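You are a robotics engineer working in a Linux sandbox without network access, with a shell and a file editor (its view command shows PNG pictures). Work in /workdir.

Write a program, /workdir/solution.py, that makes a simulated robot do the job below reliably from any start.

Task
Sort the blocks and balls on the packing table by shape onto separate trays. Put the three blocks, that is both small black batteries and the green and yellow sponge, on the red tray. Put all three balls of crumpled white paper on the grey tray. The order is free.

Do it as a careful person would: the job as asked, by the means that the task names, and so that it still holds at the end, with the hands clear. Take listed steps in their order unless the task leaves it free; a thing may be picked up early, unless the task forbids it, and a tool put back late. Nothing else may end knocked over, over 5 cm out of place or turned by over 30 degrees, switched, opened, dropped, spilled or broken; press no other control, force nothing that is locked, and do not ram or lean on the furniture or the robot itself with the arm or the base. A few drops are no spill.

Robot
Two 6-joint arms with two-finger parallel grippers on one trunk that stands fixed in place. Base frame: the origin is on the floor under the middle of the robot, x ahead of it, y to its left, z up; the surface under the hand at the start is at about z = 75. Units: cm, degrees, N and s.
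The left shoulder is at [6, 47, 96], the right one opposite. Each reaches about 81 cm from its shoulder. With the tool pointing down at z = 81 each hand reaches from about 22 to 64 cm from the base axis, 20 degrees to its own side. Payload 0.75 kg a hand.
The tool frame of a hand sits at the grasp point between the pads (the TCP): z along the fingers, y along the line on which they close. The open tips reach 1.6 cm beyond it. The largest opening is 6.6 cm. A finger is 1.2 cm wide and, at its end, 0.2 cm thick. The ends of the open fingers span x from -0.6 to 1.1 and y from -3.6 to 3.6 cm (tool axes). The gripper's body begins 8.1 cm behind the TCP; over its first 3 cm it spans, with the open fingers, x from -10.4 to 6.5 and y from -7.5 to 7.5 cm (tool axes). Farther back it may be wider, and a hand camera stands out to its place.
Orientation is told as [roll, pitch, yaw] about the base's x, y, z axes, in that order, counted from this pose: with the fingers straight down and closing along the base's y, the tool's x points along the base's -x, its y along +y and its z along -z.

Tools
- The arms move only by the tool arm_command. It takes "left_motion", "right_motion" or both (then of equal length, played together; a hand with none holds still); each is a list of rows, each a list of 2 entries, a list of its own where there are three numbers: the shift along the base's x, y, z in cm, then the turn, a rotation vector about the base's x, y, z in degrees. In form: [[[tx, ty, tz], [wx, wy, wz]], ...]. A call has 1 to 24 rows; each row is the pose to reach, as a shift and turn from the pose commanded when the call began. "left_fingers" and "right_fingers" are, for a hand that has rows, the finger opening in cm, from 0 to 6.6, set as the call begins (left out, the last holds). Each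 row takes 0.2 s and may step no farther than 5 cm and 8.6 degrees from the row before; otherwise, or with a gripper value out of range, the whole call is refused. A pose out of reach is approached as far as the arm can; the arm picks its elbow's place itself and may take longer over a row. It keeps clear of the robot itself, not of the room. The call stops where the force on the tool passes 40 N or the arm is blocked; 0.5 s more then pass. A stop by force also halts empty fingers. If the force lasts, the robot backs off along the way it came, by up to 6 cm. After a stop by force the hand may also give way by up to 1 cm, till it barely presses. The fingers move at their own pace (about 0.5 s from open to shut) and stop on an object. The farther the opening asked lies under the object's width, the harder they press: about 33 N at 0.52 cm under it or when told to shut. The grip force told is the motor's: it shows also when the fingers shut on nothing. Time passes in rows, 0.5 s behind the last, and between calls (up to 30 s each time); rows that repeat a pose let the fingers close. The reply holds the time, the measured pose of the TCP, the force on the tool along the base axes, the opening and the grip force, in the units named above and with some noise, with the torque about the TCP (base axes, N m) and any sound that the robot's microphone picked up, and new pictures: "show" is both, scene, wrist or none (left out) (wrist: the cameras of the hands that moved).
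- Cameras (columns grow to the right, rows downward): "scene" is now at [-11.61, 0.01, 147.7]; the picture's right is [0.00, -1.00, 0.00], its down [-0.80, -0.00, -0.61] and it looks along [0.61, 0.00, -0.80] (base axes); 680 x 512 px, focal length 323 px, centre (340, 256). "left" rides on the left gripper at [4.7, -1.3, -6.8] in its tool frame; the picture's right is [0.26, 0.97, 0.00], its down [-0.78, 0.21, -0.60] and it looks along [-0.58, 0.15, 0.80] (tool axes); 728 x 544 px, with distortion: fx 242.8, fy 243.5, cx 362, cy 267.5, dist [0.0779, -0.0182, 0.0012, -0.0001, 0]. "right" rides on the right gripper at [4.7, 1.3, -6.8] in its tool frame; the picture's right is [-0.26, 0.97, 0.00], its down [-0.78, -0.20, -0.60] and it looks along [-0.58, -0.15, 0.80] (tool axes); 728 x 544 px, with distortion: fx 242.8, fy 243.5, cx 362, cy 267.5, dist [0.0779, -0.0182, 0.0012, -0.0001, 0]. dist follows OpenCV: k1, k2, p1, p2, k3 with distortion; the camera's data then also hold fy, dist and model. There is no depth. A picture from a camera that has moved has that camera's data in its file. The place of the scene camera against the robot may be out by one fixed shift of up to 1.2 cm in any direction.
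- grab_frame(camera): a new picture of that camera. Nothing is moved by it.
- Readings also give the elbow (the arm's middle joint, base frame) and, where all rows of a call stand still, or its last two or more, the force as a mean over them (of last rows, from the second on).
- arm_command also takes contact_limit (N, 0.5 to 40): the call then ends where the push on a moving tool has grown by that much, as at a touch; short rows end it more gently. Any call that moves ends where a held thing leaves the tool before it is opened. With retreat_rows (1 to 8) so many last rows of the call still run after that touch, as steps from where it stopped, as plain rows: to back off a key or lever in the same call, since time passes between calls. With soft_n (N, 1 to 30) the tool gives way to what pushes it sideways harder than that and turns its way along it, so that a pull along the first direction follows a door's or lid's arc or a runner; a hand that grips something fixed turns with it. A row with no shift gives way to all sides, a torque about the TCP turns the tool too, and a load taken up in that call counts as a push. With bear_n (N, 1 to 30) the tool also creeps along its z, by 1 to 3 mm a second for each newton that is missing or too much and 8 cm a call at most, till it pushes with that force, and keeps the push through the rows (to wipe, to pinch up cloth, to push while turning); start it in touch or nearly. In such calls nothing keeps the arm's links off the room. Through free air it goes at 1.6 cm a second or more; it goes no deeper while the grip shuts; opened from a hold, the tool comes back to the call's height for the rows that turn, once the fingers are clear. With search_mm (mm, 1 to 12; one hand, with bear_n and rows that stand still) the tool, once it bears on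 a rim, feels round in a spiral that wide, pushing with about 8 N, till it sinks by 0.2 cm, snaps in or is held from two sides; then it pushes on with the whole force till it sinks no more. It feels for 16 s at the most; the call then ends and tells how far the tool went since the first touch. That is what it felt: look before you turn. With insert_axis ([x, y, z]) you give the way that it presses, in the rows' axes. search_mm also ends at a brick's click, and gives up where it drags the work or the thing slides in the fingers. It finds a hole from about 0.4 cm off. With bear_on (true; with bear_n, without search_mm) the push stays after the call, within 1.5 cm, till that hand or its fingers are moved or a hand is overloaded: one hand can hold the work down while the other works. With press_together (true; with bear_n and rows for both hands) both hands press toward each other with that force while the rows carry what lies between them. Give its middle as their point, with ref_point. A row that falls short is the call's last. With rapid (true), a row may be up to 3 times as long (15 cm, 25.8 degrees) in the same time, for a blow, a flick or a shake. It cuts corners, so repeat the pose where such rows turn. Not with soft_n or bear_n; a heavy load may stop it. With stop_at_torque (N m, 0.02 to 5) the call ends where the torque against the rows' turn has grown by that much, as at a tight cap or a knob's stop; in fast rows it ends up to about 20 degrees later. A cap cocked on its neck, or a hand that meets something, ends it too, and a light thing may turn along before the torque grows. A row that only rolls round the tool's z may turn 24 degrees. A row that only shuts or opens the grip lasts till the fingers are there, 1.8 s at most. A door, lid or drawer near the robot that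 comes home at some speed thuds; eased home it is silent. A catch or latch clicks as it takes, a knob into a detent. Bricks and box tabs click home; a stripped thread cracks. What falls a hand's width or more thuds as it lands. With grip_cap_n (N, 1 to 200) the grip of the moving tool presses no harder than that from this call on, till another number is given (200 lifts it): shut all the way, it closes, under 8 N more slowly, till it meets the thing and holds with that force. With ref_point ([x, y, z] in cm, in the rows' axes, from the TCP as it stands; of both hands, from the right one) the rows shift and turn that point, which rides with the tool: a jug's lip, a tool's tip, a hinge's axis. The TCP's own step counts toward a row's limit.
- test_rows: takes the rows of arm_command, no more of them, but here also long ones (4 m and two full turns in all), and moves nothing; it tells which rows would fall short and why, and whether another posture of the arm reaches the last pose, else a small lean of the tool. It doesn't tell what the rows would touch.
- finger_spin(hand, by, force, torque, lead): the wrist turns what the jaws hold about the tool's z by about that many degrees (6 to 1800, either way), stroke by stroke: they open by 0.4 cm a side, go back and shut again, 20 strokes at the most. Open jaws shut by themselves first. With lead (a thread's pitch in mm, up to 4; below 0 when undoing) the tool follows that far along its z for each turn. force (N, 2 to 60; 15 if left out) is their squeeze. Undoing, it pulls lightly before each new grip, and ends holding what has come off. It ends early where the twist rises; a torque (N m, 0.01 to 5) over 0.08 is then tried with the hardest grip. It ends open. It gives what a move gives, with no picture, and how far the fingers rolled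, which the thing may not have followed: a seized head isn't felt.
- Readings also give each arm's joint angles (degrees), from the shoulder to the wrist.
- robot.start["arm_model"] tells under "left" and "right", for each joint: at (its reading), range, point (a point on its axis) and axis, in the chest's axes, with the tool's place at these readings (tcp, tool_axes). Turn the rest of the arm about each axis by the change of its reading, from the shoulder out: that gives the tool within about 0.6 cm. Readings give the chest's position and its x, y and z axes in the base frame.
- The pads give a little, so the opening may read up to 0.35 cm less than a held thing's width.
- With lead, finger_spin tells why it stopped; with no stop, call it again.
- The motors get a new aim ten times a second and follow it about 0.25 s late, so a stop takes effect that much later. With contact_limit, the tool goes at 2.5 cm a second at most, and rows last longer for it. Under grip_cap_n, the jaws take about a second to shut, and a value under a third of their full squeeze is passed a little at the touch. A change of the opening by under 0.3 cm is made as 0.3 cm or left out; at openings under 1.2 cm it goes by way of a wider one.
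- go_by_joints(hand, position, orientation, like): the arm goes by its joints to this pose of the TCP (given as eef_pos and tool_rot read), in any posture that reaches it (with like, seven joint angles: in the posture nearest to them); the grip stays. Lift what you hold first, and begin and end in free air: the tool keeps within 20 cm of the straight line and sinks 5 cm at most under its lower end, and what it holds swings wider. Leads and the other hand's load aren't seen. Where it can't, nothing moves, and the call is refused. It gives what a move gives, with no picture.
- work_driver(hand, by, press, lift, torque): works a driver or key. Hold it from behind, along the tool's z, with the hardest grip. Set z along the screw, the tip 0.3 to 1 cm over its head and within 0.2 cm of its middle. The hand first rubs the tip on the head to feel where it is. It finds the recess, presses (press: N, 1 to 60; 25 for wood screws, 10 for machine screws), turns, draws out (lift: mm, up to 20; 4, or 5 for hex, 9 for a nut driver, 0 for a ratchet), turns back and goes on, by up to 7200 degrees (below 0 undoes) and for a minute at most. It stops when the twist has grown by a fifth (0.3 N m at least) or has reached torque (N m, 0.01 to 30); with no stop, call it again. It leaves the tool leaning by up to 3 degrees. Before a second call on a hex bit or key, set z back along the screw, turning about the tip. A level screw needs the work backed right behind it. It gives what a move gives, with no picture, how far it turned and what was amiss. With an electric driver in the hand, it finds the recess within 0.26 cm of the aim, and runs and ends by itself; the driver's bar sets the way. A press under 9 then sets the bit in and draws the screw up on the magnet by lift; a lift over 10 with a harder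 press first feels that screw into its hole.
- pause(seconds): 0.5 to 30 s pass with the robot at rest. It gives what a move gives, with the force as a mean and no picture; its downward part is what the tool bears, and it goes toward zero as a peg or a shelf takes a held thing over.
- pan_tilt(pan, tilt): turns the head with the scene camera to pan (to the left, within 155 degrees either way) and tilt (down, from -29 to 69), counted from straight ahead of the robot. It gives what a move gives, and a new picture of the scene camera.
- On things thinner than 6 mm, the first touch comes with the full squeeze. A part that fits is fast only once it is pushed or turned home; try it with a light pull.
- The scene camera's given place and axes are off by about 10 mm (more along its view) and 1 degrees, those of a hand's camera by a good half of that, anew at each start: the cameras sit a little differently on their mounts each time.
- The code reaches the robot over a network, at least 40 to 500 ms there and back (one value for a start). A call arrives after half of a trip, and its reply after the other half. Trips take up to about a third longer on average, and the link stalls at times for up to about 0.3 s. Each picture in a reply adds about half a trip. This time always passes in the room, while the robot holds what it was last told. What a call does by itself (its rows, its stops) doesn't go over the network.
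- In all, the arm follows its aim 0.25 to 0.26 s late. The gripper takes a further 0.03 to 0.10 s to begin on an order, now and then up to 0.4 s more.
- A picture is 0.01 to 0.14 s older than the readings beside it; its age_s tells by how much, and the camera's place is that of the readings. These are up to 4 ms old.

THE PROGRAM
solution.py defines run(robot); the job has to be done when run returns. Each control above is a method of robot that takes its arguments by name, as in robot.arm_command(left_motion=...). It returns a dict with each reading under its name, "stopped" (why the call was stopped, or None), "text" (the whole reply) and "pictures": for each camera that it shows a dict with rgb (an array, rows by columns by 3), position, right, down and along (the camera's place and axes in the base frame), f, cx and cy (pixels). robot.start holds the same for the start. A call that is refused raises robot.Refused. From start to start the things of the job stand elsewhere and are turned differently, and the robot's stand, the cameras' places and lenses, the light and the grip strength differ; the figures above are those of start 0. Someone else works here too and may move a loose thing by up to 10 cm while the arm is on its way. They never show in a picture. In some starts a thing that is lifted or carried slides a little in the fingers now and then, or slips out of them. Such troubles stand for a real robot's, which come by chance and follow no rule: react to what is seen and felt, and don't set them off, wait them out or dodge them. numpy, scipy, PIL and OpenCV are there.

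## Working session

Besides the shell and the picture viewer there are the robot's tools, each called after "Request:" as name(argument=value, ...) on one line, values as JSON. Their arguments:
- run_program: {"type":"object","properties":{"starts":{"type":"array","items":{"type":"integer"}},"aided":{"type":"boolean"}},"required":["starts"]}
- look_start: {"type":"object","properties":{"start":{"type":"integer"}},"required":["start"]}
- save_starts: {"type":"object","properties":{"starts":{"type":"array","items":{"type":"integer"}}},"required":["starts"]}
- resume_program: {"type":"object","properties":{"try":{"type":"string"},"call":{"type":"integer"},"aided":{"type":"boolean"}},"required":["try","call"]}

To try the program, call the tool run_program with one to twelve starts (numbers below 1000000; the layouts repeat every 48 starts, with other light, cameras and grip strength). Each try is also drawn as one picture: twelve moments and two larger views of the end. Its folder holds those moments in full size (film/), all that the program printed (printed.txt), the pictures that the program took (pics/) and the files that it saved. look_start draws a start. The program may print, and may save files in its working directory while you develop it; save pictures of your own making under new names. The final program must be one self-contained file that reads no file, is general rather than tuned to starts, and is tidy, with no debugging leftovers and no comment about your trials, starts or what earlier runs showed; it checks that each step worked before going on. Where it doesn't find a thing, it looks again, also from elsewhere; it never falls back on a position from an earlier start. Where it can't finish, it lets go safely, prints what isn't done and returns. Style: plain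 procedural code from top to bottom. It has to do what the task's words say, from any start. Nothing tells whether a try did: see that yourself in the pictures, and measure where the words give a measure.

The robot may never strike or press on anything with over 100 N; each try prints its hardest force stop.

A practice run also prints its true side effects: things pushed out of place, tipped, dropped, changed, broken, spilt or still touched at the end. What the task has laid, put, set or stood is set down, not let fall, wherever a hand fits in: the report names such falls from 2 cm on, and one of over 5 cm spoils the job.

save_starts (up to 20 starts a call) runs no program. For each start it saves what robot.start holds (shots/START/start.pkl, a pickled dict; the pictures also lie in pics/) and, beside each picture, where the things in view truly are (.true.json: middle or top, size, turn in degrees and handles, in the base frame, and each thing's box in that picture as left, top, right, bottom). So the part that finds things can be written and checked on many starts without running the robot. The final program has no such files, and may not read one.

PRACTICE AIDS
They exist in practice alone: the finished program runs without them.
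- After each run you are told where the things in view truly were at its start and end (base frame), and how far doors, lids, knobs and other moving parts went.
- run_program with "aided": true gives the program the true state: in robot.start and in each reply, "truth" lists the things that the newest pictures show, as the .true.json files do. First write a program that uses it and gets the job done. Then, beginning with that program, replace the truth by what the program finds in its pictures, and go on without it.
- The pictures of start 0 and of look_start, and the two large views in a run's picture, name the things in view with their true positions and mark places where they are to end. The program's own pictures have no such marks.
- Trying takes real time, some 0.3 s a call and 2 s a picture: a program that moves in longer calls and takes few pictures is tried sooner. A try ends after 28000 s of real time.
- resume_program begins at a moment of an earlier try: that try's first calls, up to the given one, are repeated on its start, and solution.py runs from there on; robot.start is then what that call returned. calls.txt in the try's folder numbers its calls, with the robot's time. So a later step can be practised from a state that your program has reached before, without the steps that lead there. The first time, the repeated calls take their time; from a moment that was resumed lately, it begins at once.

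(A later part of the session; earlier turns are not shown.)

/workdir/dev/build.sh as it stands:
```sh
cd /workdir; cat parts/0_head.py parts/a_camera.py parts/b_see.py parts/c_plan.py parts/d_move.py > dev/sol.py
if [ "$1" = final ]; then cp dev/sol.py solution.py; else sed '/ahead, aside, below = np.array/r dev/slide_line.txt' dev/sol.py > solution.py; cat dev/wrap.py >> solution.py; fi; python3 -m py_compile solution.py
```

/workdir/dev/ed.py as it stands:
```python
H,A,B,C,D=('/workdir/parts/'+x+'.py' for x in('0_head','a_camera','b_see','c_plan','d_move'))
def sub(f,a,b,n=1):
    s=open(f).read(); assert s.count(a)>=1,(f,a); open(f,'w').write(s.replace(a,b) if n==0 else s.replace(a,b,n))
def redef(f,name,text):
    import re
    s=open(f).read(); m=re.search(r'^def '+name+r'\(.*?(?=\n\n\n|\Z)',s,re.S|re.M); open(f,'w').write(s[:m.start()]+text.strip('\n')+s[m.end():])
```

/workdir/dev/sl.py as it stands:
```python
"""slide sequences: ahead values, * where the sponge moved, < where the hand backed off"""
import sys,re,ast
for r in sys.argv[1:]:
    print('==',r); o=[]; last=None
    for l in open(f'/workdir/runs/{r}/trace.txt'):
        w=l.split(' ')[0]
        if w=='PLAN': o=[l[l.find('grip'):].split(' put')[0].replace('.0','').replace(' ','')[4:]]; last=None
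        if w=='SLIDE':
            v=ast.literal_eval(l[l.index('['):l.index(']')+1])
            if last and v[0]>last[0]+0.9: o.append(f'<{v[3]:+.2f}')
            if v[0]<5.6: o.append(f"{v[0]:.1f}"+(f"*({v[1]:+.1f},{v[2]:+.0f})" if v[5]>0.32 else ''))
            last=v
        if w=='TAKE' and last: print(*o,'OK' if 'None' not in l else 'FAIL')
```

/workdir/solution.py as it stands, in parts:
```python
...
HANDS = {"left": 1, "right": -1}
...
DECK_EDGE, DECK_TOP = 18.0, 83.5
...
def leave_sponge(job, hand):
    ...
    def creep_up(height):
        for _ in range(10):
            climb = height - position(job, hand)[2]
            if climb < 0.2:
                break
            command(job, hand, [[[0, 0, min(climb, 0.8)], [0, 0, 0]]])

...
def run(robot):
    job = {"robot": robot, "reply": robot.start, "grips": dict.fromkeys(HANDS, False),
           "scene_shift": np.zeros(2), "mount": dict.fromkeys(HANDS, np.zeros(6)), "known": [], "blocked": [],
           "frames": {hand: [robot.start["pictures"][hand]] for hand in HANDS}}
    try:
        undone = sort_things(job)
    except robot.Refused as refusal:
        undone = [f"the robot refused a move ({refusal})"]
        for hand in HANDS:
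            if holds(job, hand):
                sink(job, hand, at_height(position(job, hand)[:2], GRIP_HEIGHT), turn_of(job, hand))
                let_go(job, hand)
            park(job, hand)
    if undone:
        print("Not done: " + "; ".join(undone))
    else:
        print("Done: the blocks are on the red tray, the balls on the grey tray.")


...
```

```bash
cd /workdir && python3 dev/ev.py 044_start265 044_start242 044_start301 044_start310 044_start318 044_start327 044_start333 044_start344 | cut -c1-260; python3 dev/sl.py 044_start265 044_start242 044_start301 044_start310 044_start318 044_start327 044_start333 044_start344
```

```text
== 044_start265
49 long ball[44.19,34.68]y83 left o0 0.8 grip [263,10,0] put [57.6,17.2] [-14,12,0] s-0.18 w3.88>3.62 s-0.19 wrapper>57.3,17.3,77.4
81 ball[32.3,3.08]y4 left o0 0.1 grip [334,0,0] put [56.2,24.9] [-44,0,0] s0.24 w4.4>4.12 s0.03 ball>56.5,24.9,77.7
112 ball[35.28,39.28]y43 left o0 0.9 grip [373,4,0] put [63.9,25] [-15,18,0] s-0.01 w3.7>3.45 s0.03 ball>65.0,24.7,77.7
141 battery[29.09,-4.51]y-4 right o0 4.8 grip [-4,20,0] put [53.4,-5.5] [1,26,0] s-0.01 w3.98>3.95 s0.26 battery>54.2,-4.7,76.9
172 battery[29.38,14.76]y-68 left o0 5.4 grip [-68,18,0] put [53.3,4.3] [1,30,0] s0.25 w3.98>3.98 s0.48 battery>53.7,4.0,76.9
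272 sponge[28.8,-22.01]y-56 right o2.4 14.6 grip [124,30,0] put [63.2,-1.9] [31,38,0] s0.14 w3.98>4.3 s0.08 sponge>63.1,-1.2,77.0
== 044_start242
48 long ball[30.52,19.16]y78 left o0 0.8 grip [258,10,0] put [53.9,12.7] [-2,12,0] s0.05 w3.96>3.71 s0.07 wrapper>54.0,13.3,77.4
78 ball[37.49,29.19]y15 left o0 0.7 grip [360,4,0] put [60.9,20.2] [-32,16,0] s0.06 w3.85>3.49 s0.29 ball>61.3,20.1,77.7
110 ball[24.68,-3.18]y-4 left o0 0.1 grip [341,0,0] put [52.9,20.4] [-31,0,0] s-0.46 w4.03>3.78 s0.05 ball>53.2,20.5,77.7
142 battery[32.29,8.78]y26 right o0 3 grip [26,22,0] put [51.2,-0.5] [30,26,0] s0.02 w3.96>3.96 s-0.05 battery>51.3,-0.1,76.9
173 battery[24.72,-15.5]y-82 right o0 1.6 grip [98,4,10] put [48.2,-9.6] [89,4,0] s-0.13 w4.1>4.1 s0.19 battery>47.8,-9.4,76.9
240 sponge[25.7,-31.35]y-82 right o2.4 2.5 grip [98,18,0] put [57.3,-7] [30,20,0] s-0.04 w4.43>4.25 s0.25 sponge>56.8,-7.3,77.0
== 044_start301
48 long ball[33.88,21.87]y60 left o0 0.6 grip [240,6,0] put [52.7,13] [-0,8,0] s-0.1 w3.98>3.71 s0.02 wrapper>52.7,12.8,77.4
77 ball[37.26,35.32]y36 left o0 0.5 grip [366,2,0] put [59,19.9] [-45,12,0] s0.03 w3.82>3.59 s0.13 ball>59.5,19.3,77.7
107 battery[26.87,-11.92]y-0 right o0 0.4 grip [-0,4,0] put [49.3,-9.8] [0,6,0] s-0.02 w3.94>3.94 s0.46 battery>49.8,-10.0,76.9
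139 ball[33.2,2.85]y-16 left o0 0 grip [329,0,0] put [51.5,20.6] [-45,0,0] s0.09 w3.82>3.71 s0.03 ball>51.5,20.4,77.7
323 sponge[40.18,-29.7]y-82 right o2.4 3.5 grip [98,20,0] put [59.8,-6.2] [30,26,0] s-0.02 w4.25>4.13 s0.28 sponge>59.6,-6.8,77.0
354 battery[39.47,11.38]y38 left o0 4 grip [38,22,0] put [50.1,-0.6] [-75,28,0] s0.1 w3.98>3.98 s0.36 battery>50.1,-1.8,76.9
== 044_start310
46 battery[29.52,-11.4]y-84 right o0 0.3 grip [96,0,0] put [49.1,-13.5] [90,0,0] s0.21 w3.95>3.95 s0.02 battery>48.9,-13.6,76.9
75 ball[36.58,39.78]y25 left o0 1 grip [370,4,0] put [60,16.1] [-30,18,0] s-0.06 w3.65>3.57 s0.24 ball>63.1,14.3,77.3
105 long ball[29.41,14.58]y83 left o0 2.2 grip [83,0,-10] put [53,16.8] [-0,2,0] s0.21 w3.97>3.7 s0.15 wrapper>52.9,16.9,77.4
139 ball[25.86,0.73]y4 left o0 0.5 grip [334,2,0] put [51.6,8.4] [-45,12,0] s-0.15 w4.03>3.9 s0.05 ball>52.4,7.7,77.7
204 sponge[39,-36.76]y-8 right o2.4 1.3 grip [-8,10,0] put [58.9,-11.3] [30,16,0] s-0.02 w4.43>4.12 s0.09 sponge>58.6,-11.8,77.0
235 battery[37.16,14.95]y48 left via=('left',0) o0 0.4 grip [228,0,0] put [29.5,-3] [-120,0,0] s0.27 w3.95>3.95 s0.09 battery>29.1,-3.2,76.5
268 battery[28.87,-2.67]y61 right o0 1.5 grip [61,14,0] put [49.6,-3.7] [16,18,0] s-0.09 w3.95>3.95 s0.16 battery>50.2,-4.4,76.9
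== 044_start318
47 long ball[29.26,28.16]y7 left o0 0.7 grip [7,10,0] put [58.4,18.7] [-2,12,0] s0.01 w4.0>3.68 s0.26 wrapper>58.5,19.0,77.4
78 ball[30.24,37.57]y25 left o0 0.1 grip [355,0,0] put [57.4,26.4] [-47,0,0] s0.0 w3.6>3.56 s0.05 ball>57.4,26.3,77.7
110 ball[32.16,15.83]y15 left o0 1.8 grip [345,6,0] put [66.2,25.4] [-32,24,0] s0.01 w3.96>3.64 s0.12 ball>67.1,25.4,77.7
138 battery[45.61,18.48]y-40 left o0 6.9 grip [-40,22,0] put [53.9,4.9] [-91,32,0] s0.0 w3.96>3.96 s0.14 battery>53.9,4.7,76.9
168 battery[31.8,-2.68]y-45 right o0 5.7 grip [135,24,0] put [53.7,-4.2] [-1,30,0] s-0.05 w3.96>3.96 s0.37 battery>54.5,-4.6,76.9
230 sponge[43.32,-27.6]y40 right via=('right',2.4) o2.4 1.9 grip [40,0,0] put [28,-6] [75,0,0] s0.02 w4.36>3.92 s0.1 sponge>27.6,-6.7,76.6
297 sponge[27.3,-5.88]y75 left o2.4 16.1 grip [255,30,0] put [62.9,1.2] [-32,38,0] s0.07 w4.6>4.44 s0.12 sponge>62.6,1.9,77.0
== 044_start327
49 long ball[41.29,19.61]y-10 left o0 4.3 grip [-10,22,0] put [58.4,7.2] [-32,28,0] s0.28 w3.89>3.71 s0.05 wrapper>58.4,8.1,77.4
59 battery[43.24,-16.18]y30 right o0 0.6 grip [30,8,0] put [55.1,-15.3] [-1,10,0] SIGHT! HOME_IN! TAKE! battery>39.4,-11.9,76.5
91 ball[43.82,31.12]y12 left o0 0.8 grip [357,4,0] put [58.1,15.6] [-47,16,0] s-0.14 w3.89>3.54 s0.15 ball>58.6,15.4,77.7
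121 battery[39.71,-11.91]y34 right o0 3 grip [34,12,10] put [55.3,-15.3] [-1,10,0] s0.12 w4.18>4.15 s0.18 battery>55.3,-16.0,76.9
159 ball[38.96,-5.45]y-9 left o0 10.1 grip [306,18,0] put [67.8,14.3] [-17,36,0] s-0.11 w3.97>3.71 s0.57 wrapper>58.0,8.2,77.4 grey>62.5,11.7,75.4 ball>68.7,15.6,77.7 ball>58.1,15.5,77.7
189 battery[33.04,10.13]y33 right o0 2.6 grip [33,24,0] put [56.6,-8.5] [30,22,0] s0.09 w4.15>4.09 s0.29 battery>56.5,-9.5,76.9
255 sponge[28.65,-26.82]y30 right via=('right',-2.4) o-2.4 30.6 grip [30,2,0] put [40,-4.5] [30,4,0] s0.05 w4.76>4.47 s0.16 sponge>40.6,-5.3,76.6
337 sponge[41.44,-5.32]y37 right o2.4 6 grip [37,22,0] put [67,-12.1] [30,32,0] s-0.25 w4.21>4.03 s0.24 sponge>67.0,-12.5,77.0
== 044_start333
49 ball[38.97,28.39]y14 left o0 1.6 grip [359,6,0] put [60,12.7] [-33,24,0] s0.02 w3.94>3.58 s0.06 ball>61.2,11.3,77.7
81 long ball[23.55,19.34]y-29 left o0 1 grip [-29,-2,-10] put [54.9,20.8] [-3,0,0] s-0.15 w3.64>3.6 s0.23 wrapper>55.0,21.2,77.4
113 ball[29.15,2.6]y8 left o0 0.3 grip [323,2,0] put [52.3,12.5] [-18,8,0] s-0.01 w4.16>3.87 s0.14 ball>53.2,12.2,77.7
146 battery[37.07,2.75]y-5 right o0 1.8 grip [-5,18,0] put [51.3,-4.9] [19,20,0] s0.02 w3.96>3.96 s0.13 battery>51.4,-4.8,76.9
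220 sponge[35,-34.49]y-15 right o2.4 5.2 grip [-15,10,0] put [61.4,-9] [19,26,0] s0.17 w4.63>4.63 s0.13 sponge>60.3,-9.7,77.0
230 battery[37.66,14.63]y-44 left via=('left',0) o0 0.1 grip [-44,0,0] put [29.5,-3] [-120,0,0] SIGHT! HOME_IN! TAKE! battery>38.0,23.9,76.5
259 battery[38.41,23.91]y-43 left via=('left',0) o0 0.1 grip [-43,0,0] put [29.5,-3] [-120,0,0] s-0.16 w3.96>3.94 s-0.19 battery>29.4,-2.6,76.5
277 battery[28.99,-2.37]y57 right o0 2.9 grip [57,4,0] put [50.5,-12.6] [94,4,0] s-0.05 w3.94>0.0 STOP#271stopped in row 6 (right hand): the held thing left the tool; TAKE! battery>28.9,-2.8,76.5
307 battery[28.51,-2.57]y58 right o0 4.8 grip [58,2,-10] put [50.5,-12.6] [94,4,0] s-0.09 w4.16>4.14 s0.25 battery>50.6,-12.2,76.9
== 044_start344
45 battery[28.93,-23.54]y47 right o0 0.1 grip [47,0,0] put [44.1,-9] [15,0,0] s-0.03 w3.96>3.96 s-0.04 battery>44.4,-9.1,76.9
75 ball[27.18,42]y41 left o0 0.1 grip [371,0,0] put [46.5,20.5] [-46,0,0] s0.02 w3.82>3.31 s0.24 ball>47.6,19.7,77.7
107 ball[24.27,6.13]y9 left o0 0.2 grip [339,-2,0] put [52,13.4] [-31,4,0] s0.1 w3.74>3.61 s0.01 ball>52.7,13.0,77.7
137 long ball[33.05,29.46]y53 left o0 0.5 grip [53,4,0] put [57.7,21.2] [-30,6,0] s0.23 w3.68>3.56 s0.2 wrapper>58.5,20.5,77.4
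204 sponge[33.71,-35.64]y12 right o2.4 1.7 grip [12,4,0] put [54.5,-7] [30,14,0] s-0.02 w4.13>3.58 s0.23 sponge>54.7,-7.5,77.0
238 battery[24.41,17.73]y-13 left o0 2 grip [167,12,0] put [44.7,0.1] [-75,16,0] s-0.01 w3.96>3.96 s0.28 battery>44.5,0.0,76.9
== 044_start265
[124,30,0] 5.3 4.7 4.3*(+0.2,+1) <-0.24 5.1 4.3 3.8 3.3 2.8 2.7 OK
== 044_start242
[98,18,0] 5.3 4.5 3.9 3.4 2.8 2.6 OK
== 044_start301
[98,20,0] 5.6 5.0 4.8*(-0.2,+2) <-0.24 5.4 5.0*(+0.1,-3) <-0.17 5.2 4.8 4.3 4.2*(-0.1,-2) <-0.10 5.2 4.9 4.5*(+0.1,+0) 4.9 4.7*(-0.3,-2) <+0.04 5.0 4.5 4.0 3.9*(+0.2,-5) 3.9*(+0.1,-5) 3.4 3.3*(+0.2,+2) 3.1*(+0.2,-1) OK
== 044_start310
[-8,10,0] 5.3 4.7 4.0 3.5 3.0 2.6*(+0.0,+2) OK
== 044_start318
[40,0,0] 5.5 4.9 4.1 3.6 2.9 2.6 OK
[255,30,0] 5.4 4.4 4.0 3.5 3.0*(+0.1,-0) 2.6 OK
== 044_start327
[30,2,0] 5.2 4.6 4.1 3.4 2.9 2.2 OK
[37,22,0] 4.6 4.3 4.0 3.5 3.1 2.9*(+0.1,+2) 2.5 OK
== 044_start333
[-15,10,0] 5.3 4.6 4.1 3.8*(+0.0,-4) 3.2 2.6 2.4 OK
== 044_start344
[12,4,0] 5.3 4.7 4.1 3.5 3.1 2.5 2.5 OK
```

```bash
cd /workdir && tail -42 runs/044_start265/trace.txt | cut -c1-200; sed -n '/ball\[36.58/,/^SURVEY/p' runs/044_start310/trace.txt | tail -32 | cut -c1-200
```

```text
  #238 grab_frame {'camera': 'right'}
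SLIDE 1.0 [2.81, 0.1, 0.52, -0.24, 0.0, 0.16, -0.65] [42.7, 4.1] ([28.8, -21.2, 76.6], -56, 78.2)
  #239 r 3 [-0.3, 0.3, -1.1]  -> [30.98, -23.52, 79.05] [122.0, 30.0, -1.0] F [2.0, -1.0, 6.0] w 6.55 0.3  
  #240 r 1 [-0.3, -0.2, -0.6]  -> [30.56, -23.71, 78.33] [123.0, 30.0, 0.0] F [-6.0, -1.0, 6.0] w 6.58 0.1  
  #241 r 1 [0.3, 0.1, 0.1]  -> [30.53, -23.78, 78.35] [123.0, 30.0, 1.0] F [-4.0, -2.0, 3.0] w 6.55 0.0  
  #242 r 1 [0.3, 0.1, 0.1]  -> [30.75, -23.75, 78.4] [123.0, 30.0, 0.0] F [-11.0, -4.0, 5.0] w 6.55 0.0  
  #243 grab_frame {'camera': 'right'}
SLIDE 1.0 [2.7, 0.09, -2.22, -0.24, 0.0, 0.28, 0.52] [43.2, 3.7] ([28.6, -20.9, 76.6], -58, 78.2)
  #244 r 6 [0.0, 0.0, 0.0] {'grip_cap_n': 8, 'right_fingers': 0.0} -> [31.05, -23.7, 78.38] [123.0, 30.0, -0.0] F [-3.0, -1.0, 4.0] w 3.98 5.9  
  #245 r 6 [0.0, 0.0, 7.6]  -> [30.5, -23.93, 84.85] [123.0, 30.0, 2.0] F [-4.0, -1.0, -11.0] w 4.3 4.7  
  #246 r 1 [0.0, 0.0, 1.2]  -> [30.68, -23.95, 86.0] [122.0, 30.0, 1.0] F [2.0, 0.0, -10.0] w 3.92 5.3  
TAKE ([31.05, -23.7, 78.38], [123.0, 30.0, -0.0])
  #247 r 14 [12.9, 20.5, 0.0]  -> [43.8, -3.64, 86.56] [30.0, 37.0, -2.0] F [-9.0, -15.0, 2.0] w 3.42 6.6  
  #248 r 9 [16.7, 0.2, -1.3]  -> [60.34, -3.14, 85.03] [31.0, 38.0, -0.0] F [-25.0, -22.0, 2.0] w 3.42 6.3  
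CARRY True
  #249 r 3 [0.2, -0.3, -1.0]  -> [60.58, -3.39, 84.13] [31.0, 38.0, 0.0] F [-15.0, -12.0, 3.0] w 3.42 6.5  
  #250 r 3 [-0.1, -0.1, -1.0]  -> [60.61, -3.32, 83.33] [31.0, 39.0, 0.0] F [7.0, 7.0, 5.0] w 3.42 6.0  
  #251 r 3 [-0.1, -0.2, -1.0]  -> [60.57, -3.46, 82.61] [31.0, 39.0, 0.0] F [-2.0, -1.0, 4.0] w 3.42 6.5  
  #252 r 3 [-0.1, -0.0, -1.0]  -> [60.38, -3.72, 81.4] [30.0, 37.0, -0.0] F [-9.0, -8.0, 5.0] w 3.42 6.4  
  #253 r 3 [0.1, 0.2, -1.0]  -> [60.39, -3.65, 80.12] [30.0, 37.0, -0.0] F [-17.0, -16.0, 5.0] w 3.42 6.2  
  #254 r 3 [0.1, 0.2, -1.0]  -> [60.47, -3.46, 78.91] [31.0, 38.0, -0.0] F [-22.0, -20.0, 5.0] w 3.42 6.3  
SINK 0.08
  #255 r 1 [0.0, 0.0, 0.8]  -> [60.5, -3.46, 78.92] [31.0, 38.0, -0.0] F [-3.0, -4.0, -0.0] w 3.42 5.8  
  #256 r 1 [0.0, 0.0, 0.8]  -> [60.34, -3.63, 78.77] [31.0, 37.0, -0.0] F [6.0, 5.0, -3.0] w 3.42 6.3  
  #257 r 1 [0.0, 0.0, 0.8]  -> [60.29, -3.7, 78.73] [31.0, 37.0, -0.0] F [9.0, 8.0, -8.0] w 3.42 6.5  
  #258 r 1 [0.0, 0.0, 0.8]  -> [60.14, -3.85, 78.76] [31.0, 36.0, -1.0] F [-3.0, -3.0, -9.0] w 3.42 6.0  
  #259 r 1 [0.0, 0.0, 0.8]  -> [60.16, -3.81, 79.65] [31.0, 36.0, -0.0] F [3.0, 2.0, -9.0] w 3.42 5.9  
  #260 r 1 [0.0, 0.0, 0.4]  -> [60.16, -3.86, 79.86] [31.0, 36.0, -1.0] F [0.0, -0.0, -8.0] w 3.42 6.1  
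  #261 r 1 [0.0, 0.0, 0.2]  -> [60.21, -3.81, 80.25] [31.0, 36.0, -1.0] F [4.0, 2.0, -9.0] w 3.42 5.9  
  #262 r 3 [0.0, 0.0, 0.0] {'right_fingers': 6.6} -> [60.26, -3.88, 80.31] [31.0, 36.0, -1.0] F [-1.0, -2.0, -1.0] w 6.6 0.1  
  #263 r 1 [0.0, 0.0, 0.8]  -> [60.2, -3.84, 80.82] [31.0, 36.0, -1.0] F [-2.0, -2.0, -8.0] w 6.6 0.2  
  #264 r 1 [0.0, 0.0, 0.7]  -> [60.2, -3.83, 81.65] [31.0, 36.0, -1.0] F [-3.0, -3.0, -9.0] w 6.6 0.0  
  #265 r 3 [0.0, 0.0, 0.0] {'right_fingers': 5.8} -> [60.28, -3.57, 82.29] [31.0, 36.0, -0.0] F [16.0, 15.0, -5.0] w 5.72 0.0  
  #266 r 3 [0.0, 0.0, 0.0] {'right_fingers': 6.6} -> [60.3, -3.53, 82.33] [31.0, 37.0, -0.0] F [11.0, 10.0, 1.0] w 6.6 0.1  
  #267 r 3 [0.0, 0.0, 0.0] {'right_fingers': 6.6} -> [60.29, -3.54, 82.31] [31.0, 37.0, -0.0] F [10.0, 10.0, -1.0] w 6.6 0.0  
  #268 r 4 [0.0, 0.0, 3.7]  -> [60.36, -3.62, 85.29] [31.0, 36.0, -0.0] F [-4.0, -3.0, -10.0] w 6.6 0.0  
SET_DOWN True
  #269 r 2 [0.0, 0.0, 2.7]  -> [60.55, -3.54, 87.96] [31.0, 36.0, -1.0] F [-2.0, -2.0, -9.0] w 6.6 0.1  
  #270 r 7 [-22.5, -8.0, 7.0]  -> [38.87, -11.05, 97.54] [38.0, 7.0, 0.0] F [15.0, 16.0, 0.0] w 6.6 0.2  
  #271 r 11 [-5.9, -41.0, 5.5] {'right_fingers': 6.6} -> [32.38, -52.02, 104.04] [0.0, -0.0, 0.0] F [0.0, 1.0, -10.0] w 6.6 0.0  
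  #272 grab_frame {'camera': 'scene'}
SURVEY ({'red': [64.6, -0.2, 0.6], 'grey': [62.3, 21.4, 0.9]}, 9, 'todo', [], 'done', ['sponge[61.9, -1.56]y29 s4.0 v0.99 c60/6', 'battery[53.13, 3.31]y-7 s4.0 v0.98 c23/8', 'battery[53.61, -5.1]y3 s4
SIGHT ball[37.61, 40.19]y24 s4.0 v0.99 c17/5
HOME_IN ([37.63, 40.06], [371.0, 4.0, 0.0])
  #52 l 3 [0.3, -0.2, -1.0]  -> [37.27, 40.16, 81.41] [11.0, 4.0, 0.0] F [-1.0, 1.0, 6.0] w 6.59 0.1  
  #53 l 3 [0.1, -0.2, -1.0]  -> [37.36, 40.11, 80.43] [11.0, 4.0, 0.0] F [-3.0, 3.0, 6.0] w 6.59 0.0  
  #54 l 3 [0.1, -0.1, -1.0]  -> [37.69, 39.96, 79.59] [11.0, 5.0, -0.0] F [2.0, 1.0, 8.0] w 6.59 0.1  
  #55 l 3 [-0.2, 0.1, -1.0]  -> [37.6, 39.91, 78.62] [11.0, 4.0, -0.0] F [4.0, -2.0, 6.0] w 6.59 0.0  
  #56 l 3 [-0.0, 0.1, -1.0]  -> [37.39, 40.25, 77.44] [11.0, 4.0, 0.0] F [-2.0, 3.0, 5.0] w 6.59 0.0  
SINK -0.06
  #57 l 6 [0.0, 0.0, 0.0] {'grip_cap_n': 10, 'left_fingers': 0.0} -> [37.4, 40.23, 77.39] [11.0, 4.0, 0.0] F [-4.0, 1.0, 4.0] w 3.65 9.4  
  #58 l 6 [0.0, 0.0, 8.6]  -> [36.73, 40.33, 84.81] [11.0, 2.0, 1.0] F [-2.0, 0.0, -10.0] w 3.57 8.3  
  #59 l 1 [0.0, 0.0, 1.2]  -> [36.75, 40.34, 85.96] [11.0, 2.0, 1.0] F [-1.0, 0.0, -11.0] w 3.57 8.2  
TAKE ([37.4, 40.23, 77.39], [11.0, 4.0, 0.0])
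  #60 l 9 [2.5, -24.3, 0.0]  -> [39.58, 16.53, 86.79] [-30.0, 19.0, -1.0] F [-11.0, 10.0, 2.0] w 3.57 8.7  
  #61 l 11 [20.4, -0.5, -1.5]  -> [59.89, 15.41, 84.77] [-31.0, 18.0, -0.0] F [-24.0, 13.0, 0.0] w 3.55 8.5  
CARRY True
  #62 l 3 [0.1, 0.7, -1.0]  -> [60.34, 15.93, 84.36] [-30.0, 18.0, -0.0] F [1.0, -3.0, 5.0] w 3.57 8.5  
  #63 l 3 [-0.3, 0.1, -1.0]  -> [60.16, 16.25, 83.36] [-30.0, 18.0, 0.0] F [6.0, -3.0, 6.0] w 3.57 8.9  
  #64 l 3 [-0.2, -0.2, -1.0]  -> [59.95, 16.14, 82.36] [-30.0, 18.0, 0.0] F [6.0, -2.0, 6.0] w 3.55 9.0  
  #65 l 3 [0.0, -0.1, -1.0]  -> [59.7, 16.12, 81.12] [-30.0, 17.0, -0.0] F [-11.0, 6.0, 5.0] w 3.55 8.4  
  #66 l 3 [0.3, -0.1, -1.0]  -> [59.93, 16.08, 80.18] [-30.0, 18.0, 0.0] F [-6.0, 4.0, 4.0] w 3.57 8.3  
  #67 l 3 [0.1, -0.0, -1.0]  -> [60.15, 16.12, 79.24] [-30.0, 18.0, 0.0] F [-3.0, 2.0, 5.0] w 3.57 8.0  
  #68 l 3 [-0.2, -0.1, -1.0]  -> [60.03, 15.96, 78.19] [-30.0, 18.0, -0.0] F [-10.0, 6.0, 3.0] w 3.57 8.8  
SINK 0.24
  #69 l 3 [0.0, 0.0, 0.0] {'left_fingers': 6.6} -> [59.93, 15.94, 77.97] [-30.0, 18.0, -0.0] F [10.0, -6.0, 2.0] w 6.57 0.0  
  #70 l 9 [0.0, 0.0, 8.0]  -> [59.38, 16.27, 82.91] [-30.0, 16.0, -0.0] F [-2.0, 2.0, -9.0] w 6.57 0.2  
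  #71 l 4 [0.0, 0.0, 3.1]  -> [59.55, 16.15, 86.13] [-30.0, 16.0, -0.0] F [-2.0, 2.0, -9.0] w 6.57 0.2  
SET_DOWN True
  #72 l 1 [0.0, 0.0, 1.9]  -> [59.68, 16.08, 87.9] [-30.0, 16.0, -0.0] F [-2.0, 2.0, -10.0] w 6.57 0.1  
  #73 l 7 [-21.7, 8.0, 7.1]  -> [38.88, 23.81, 97.49] [-30.0, 7.0, 0.0] F [14.0, -9.0, 1.0] w 6.57 0.1  
  #74 l 8 [-5.9, 28.2, 5.5] {'left_fingers': 6.6} -> [32.71, 51.84, 103.18] [-0.0, -0.0, -0.0] F [1.0, 0.0, -10.0] w 6.57 0.1  
  #75 grab_frame {'camera': 'scene'}
SURVEY ({'red': [60.3, -9.0, 0.0], 'grey': [57.8, 12.6, -0.0]}, 9, 'todo', ['sponge[39.0, -36.76]y-8 s4.0 v1.00 c76/5', 'ball[25.82, 0.71]y5 s4.0 v0.99 c16/6', 'long ball[29.41, 14.58]y83 s4.0 v1.00 c
```

View /workdir/runs/044_start310/film.png

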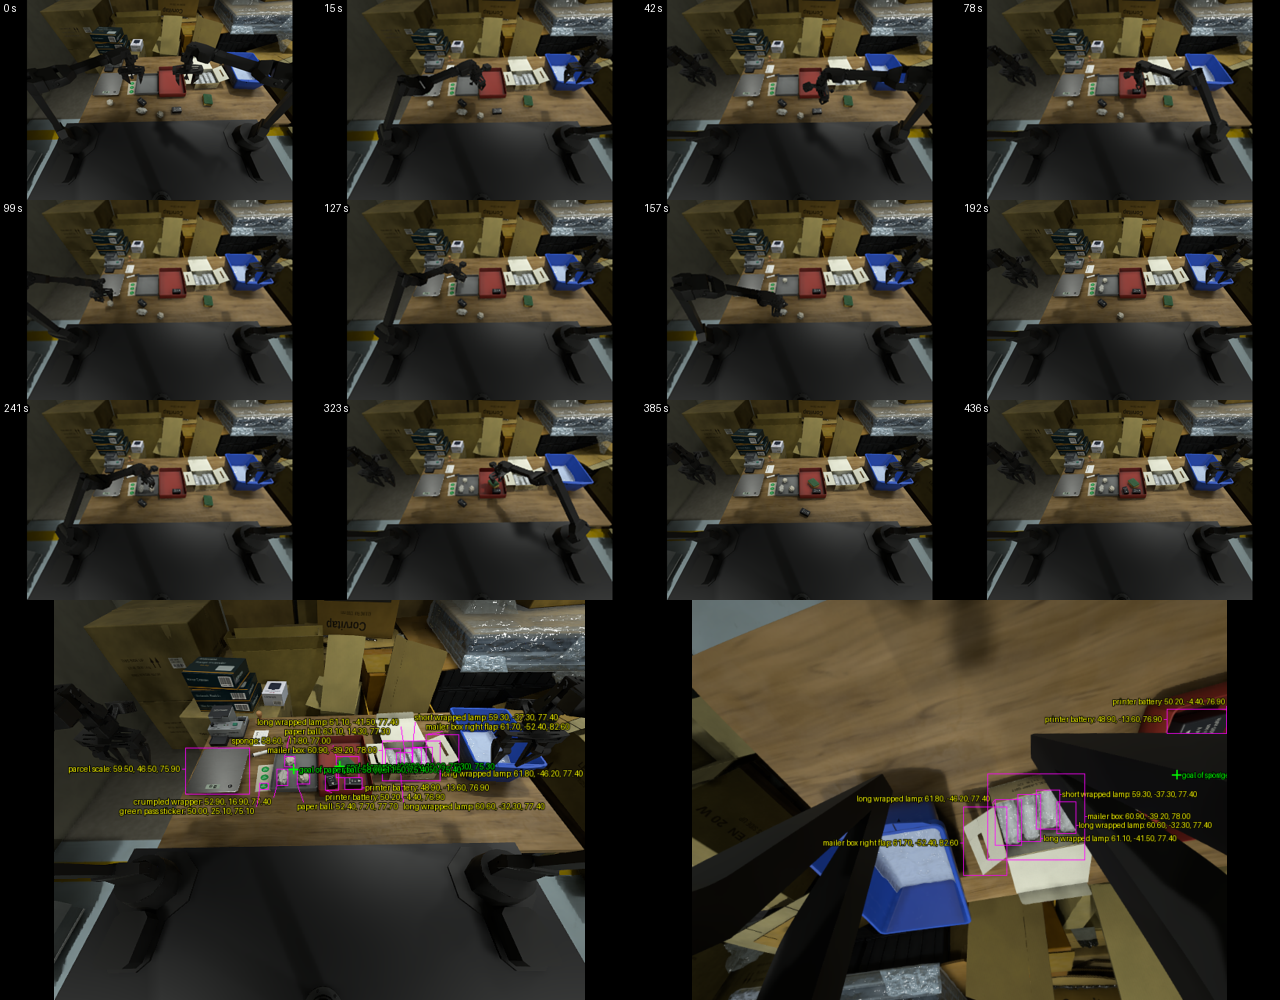

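```bash
cd /workdir && mkdir -p old8 && cp parts/* old8/ && python3 - <<'E'
exec(open('dev/ed.py').read())
sub(D,"            if climb < 0.2:\n","            if climb < 0.35:\n")
sub(D,'''           "frames": {hand: [robot.start["pictures"][hand]] for hand in HANDS}}''','''           "edge": DECK_EDGE, "frames": {hand: [robot.start["pictures"][hand]] for hand in HANDS}}''')
E
python3 - <<'E'
import re,glob
# release heights over rest in earlier full runs
import numpy as np
o=[]
for f in sorted(glob.glob('/workdir/runs/0[34][0-9]_*/trace.txt')):
    if int(f.split('/')[3][:3])<34: continue
    L=open(f).read().split('\n'); sp=False
    for j,l in enumerate(L):
        if l.startswith('PLAN'): sp=l.startswith('PLAN sponge[')
        if sp and l.startswith('SINK') and '[0.0, 0.0, 0.8]' in L[j+1]:
            z=lambda l: float(l.split('-> [')[1].split(']')[0].split(',')[2])
            r=z(L[j-1]); k=j+1; zs=[]
            while 'fingers' not in L[k]: zs.append(z(L[k])-r); k+=1
            alt=next((v for v in zs if v>0.8),zs[-1])
            o.append((zs[-1],alt))
o=np.array(o); print(len(o)); print(np.percentile(o,[0,10,50,90,100],axis=0).round(2))
E
sh dev/build.sh final; awk 'length>120' solution.py; python3 -m pyflakes solution.py 2>&1 | head; grep -n -i -E "print|pickle|open\(|truth|trial|earlier|start [0-9]" solution.py
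```

```text
70
[[0.96 0.82]
 [1.02 0.9 ]
 [1.12 1.09]
 [1.22 1.2 ]
 [1.47 1.26]]
python3.13: No module named pyflakes
1241:        print("Not done: " + "; ".join(undone))
1243:        print("Done: the blocks are on the red tray, the balls on the grey tray.")
```

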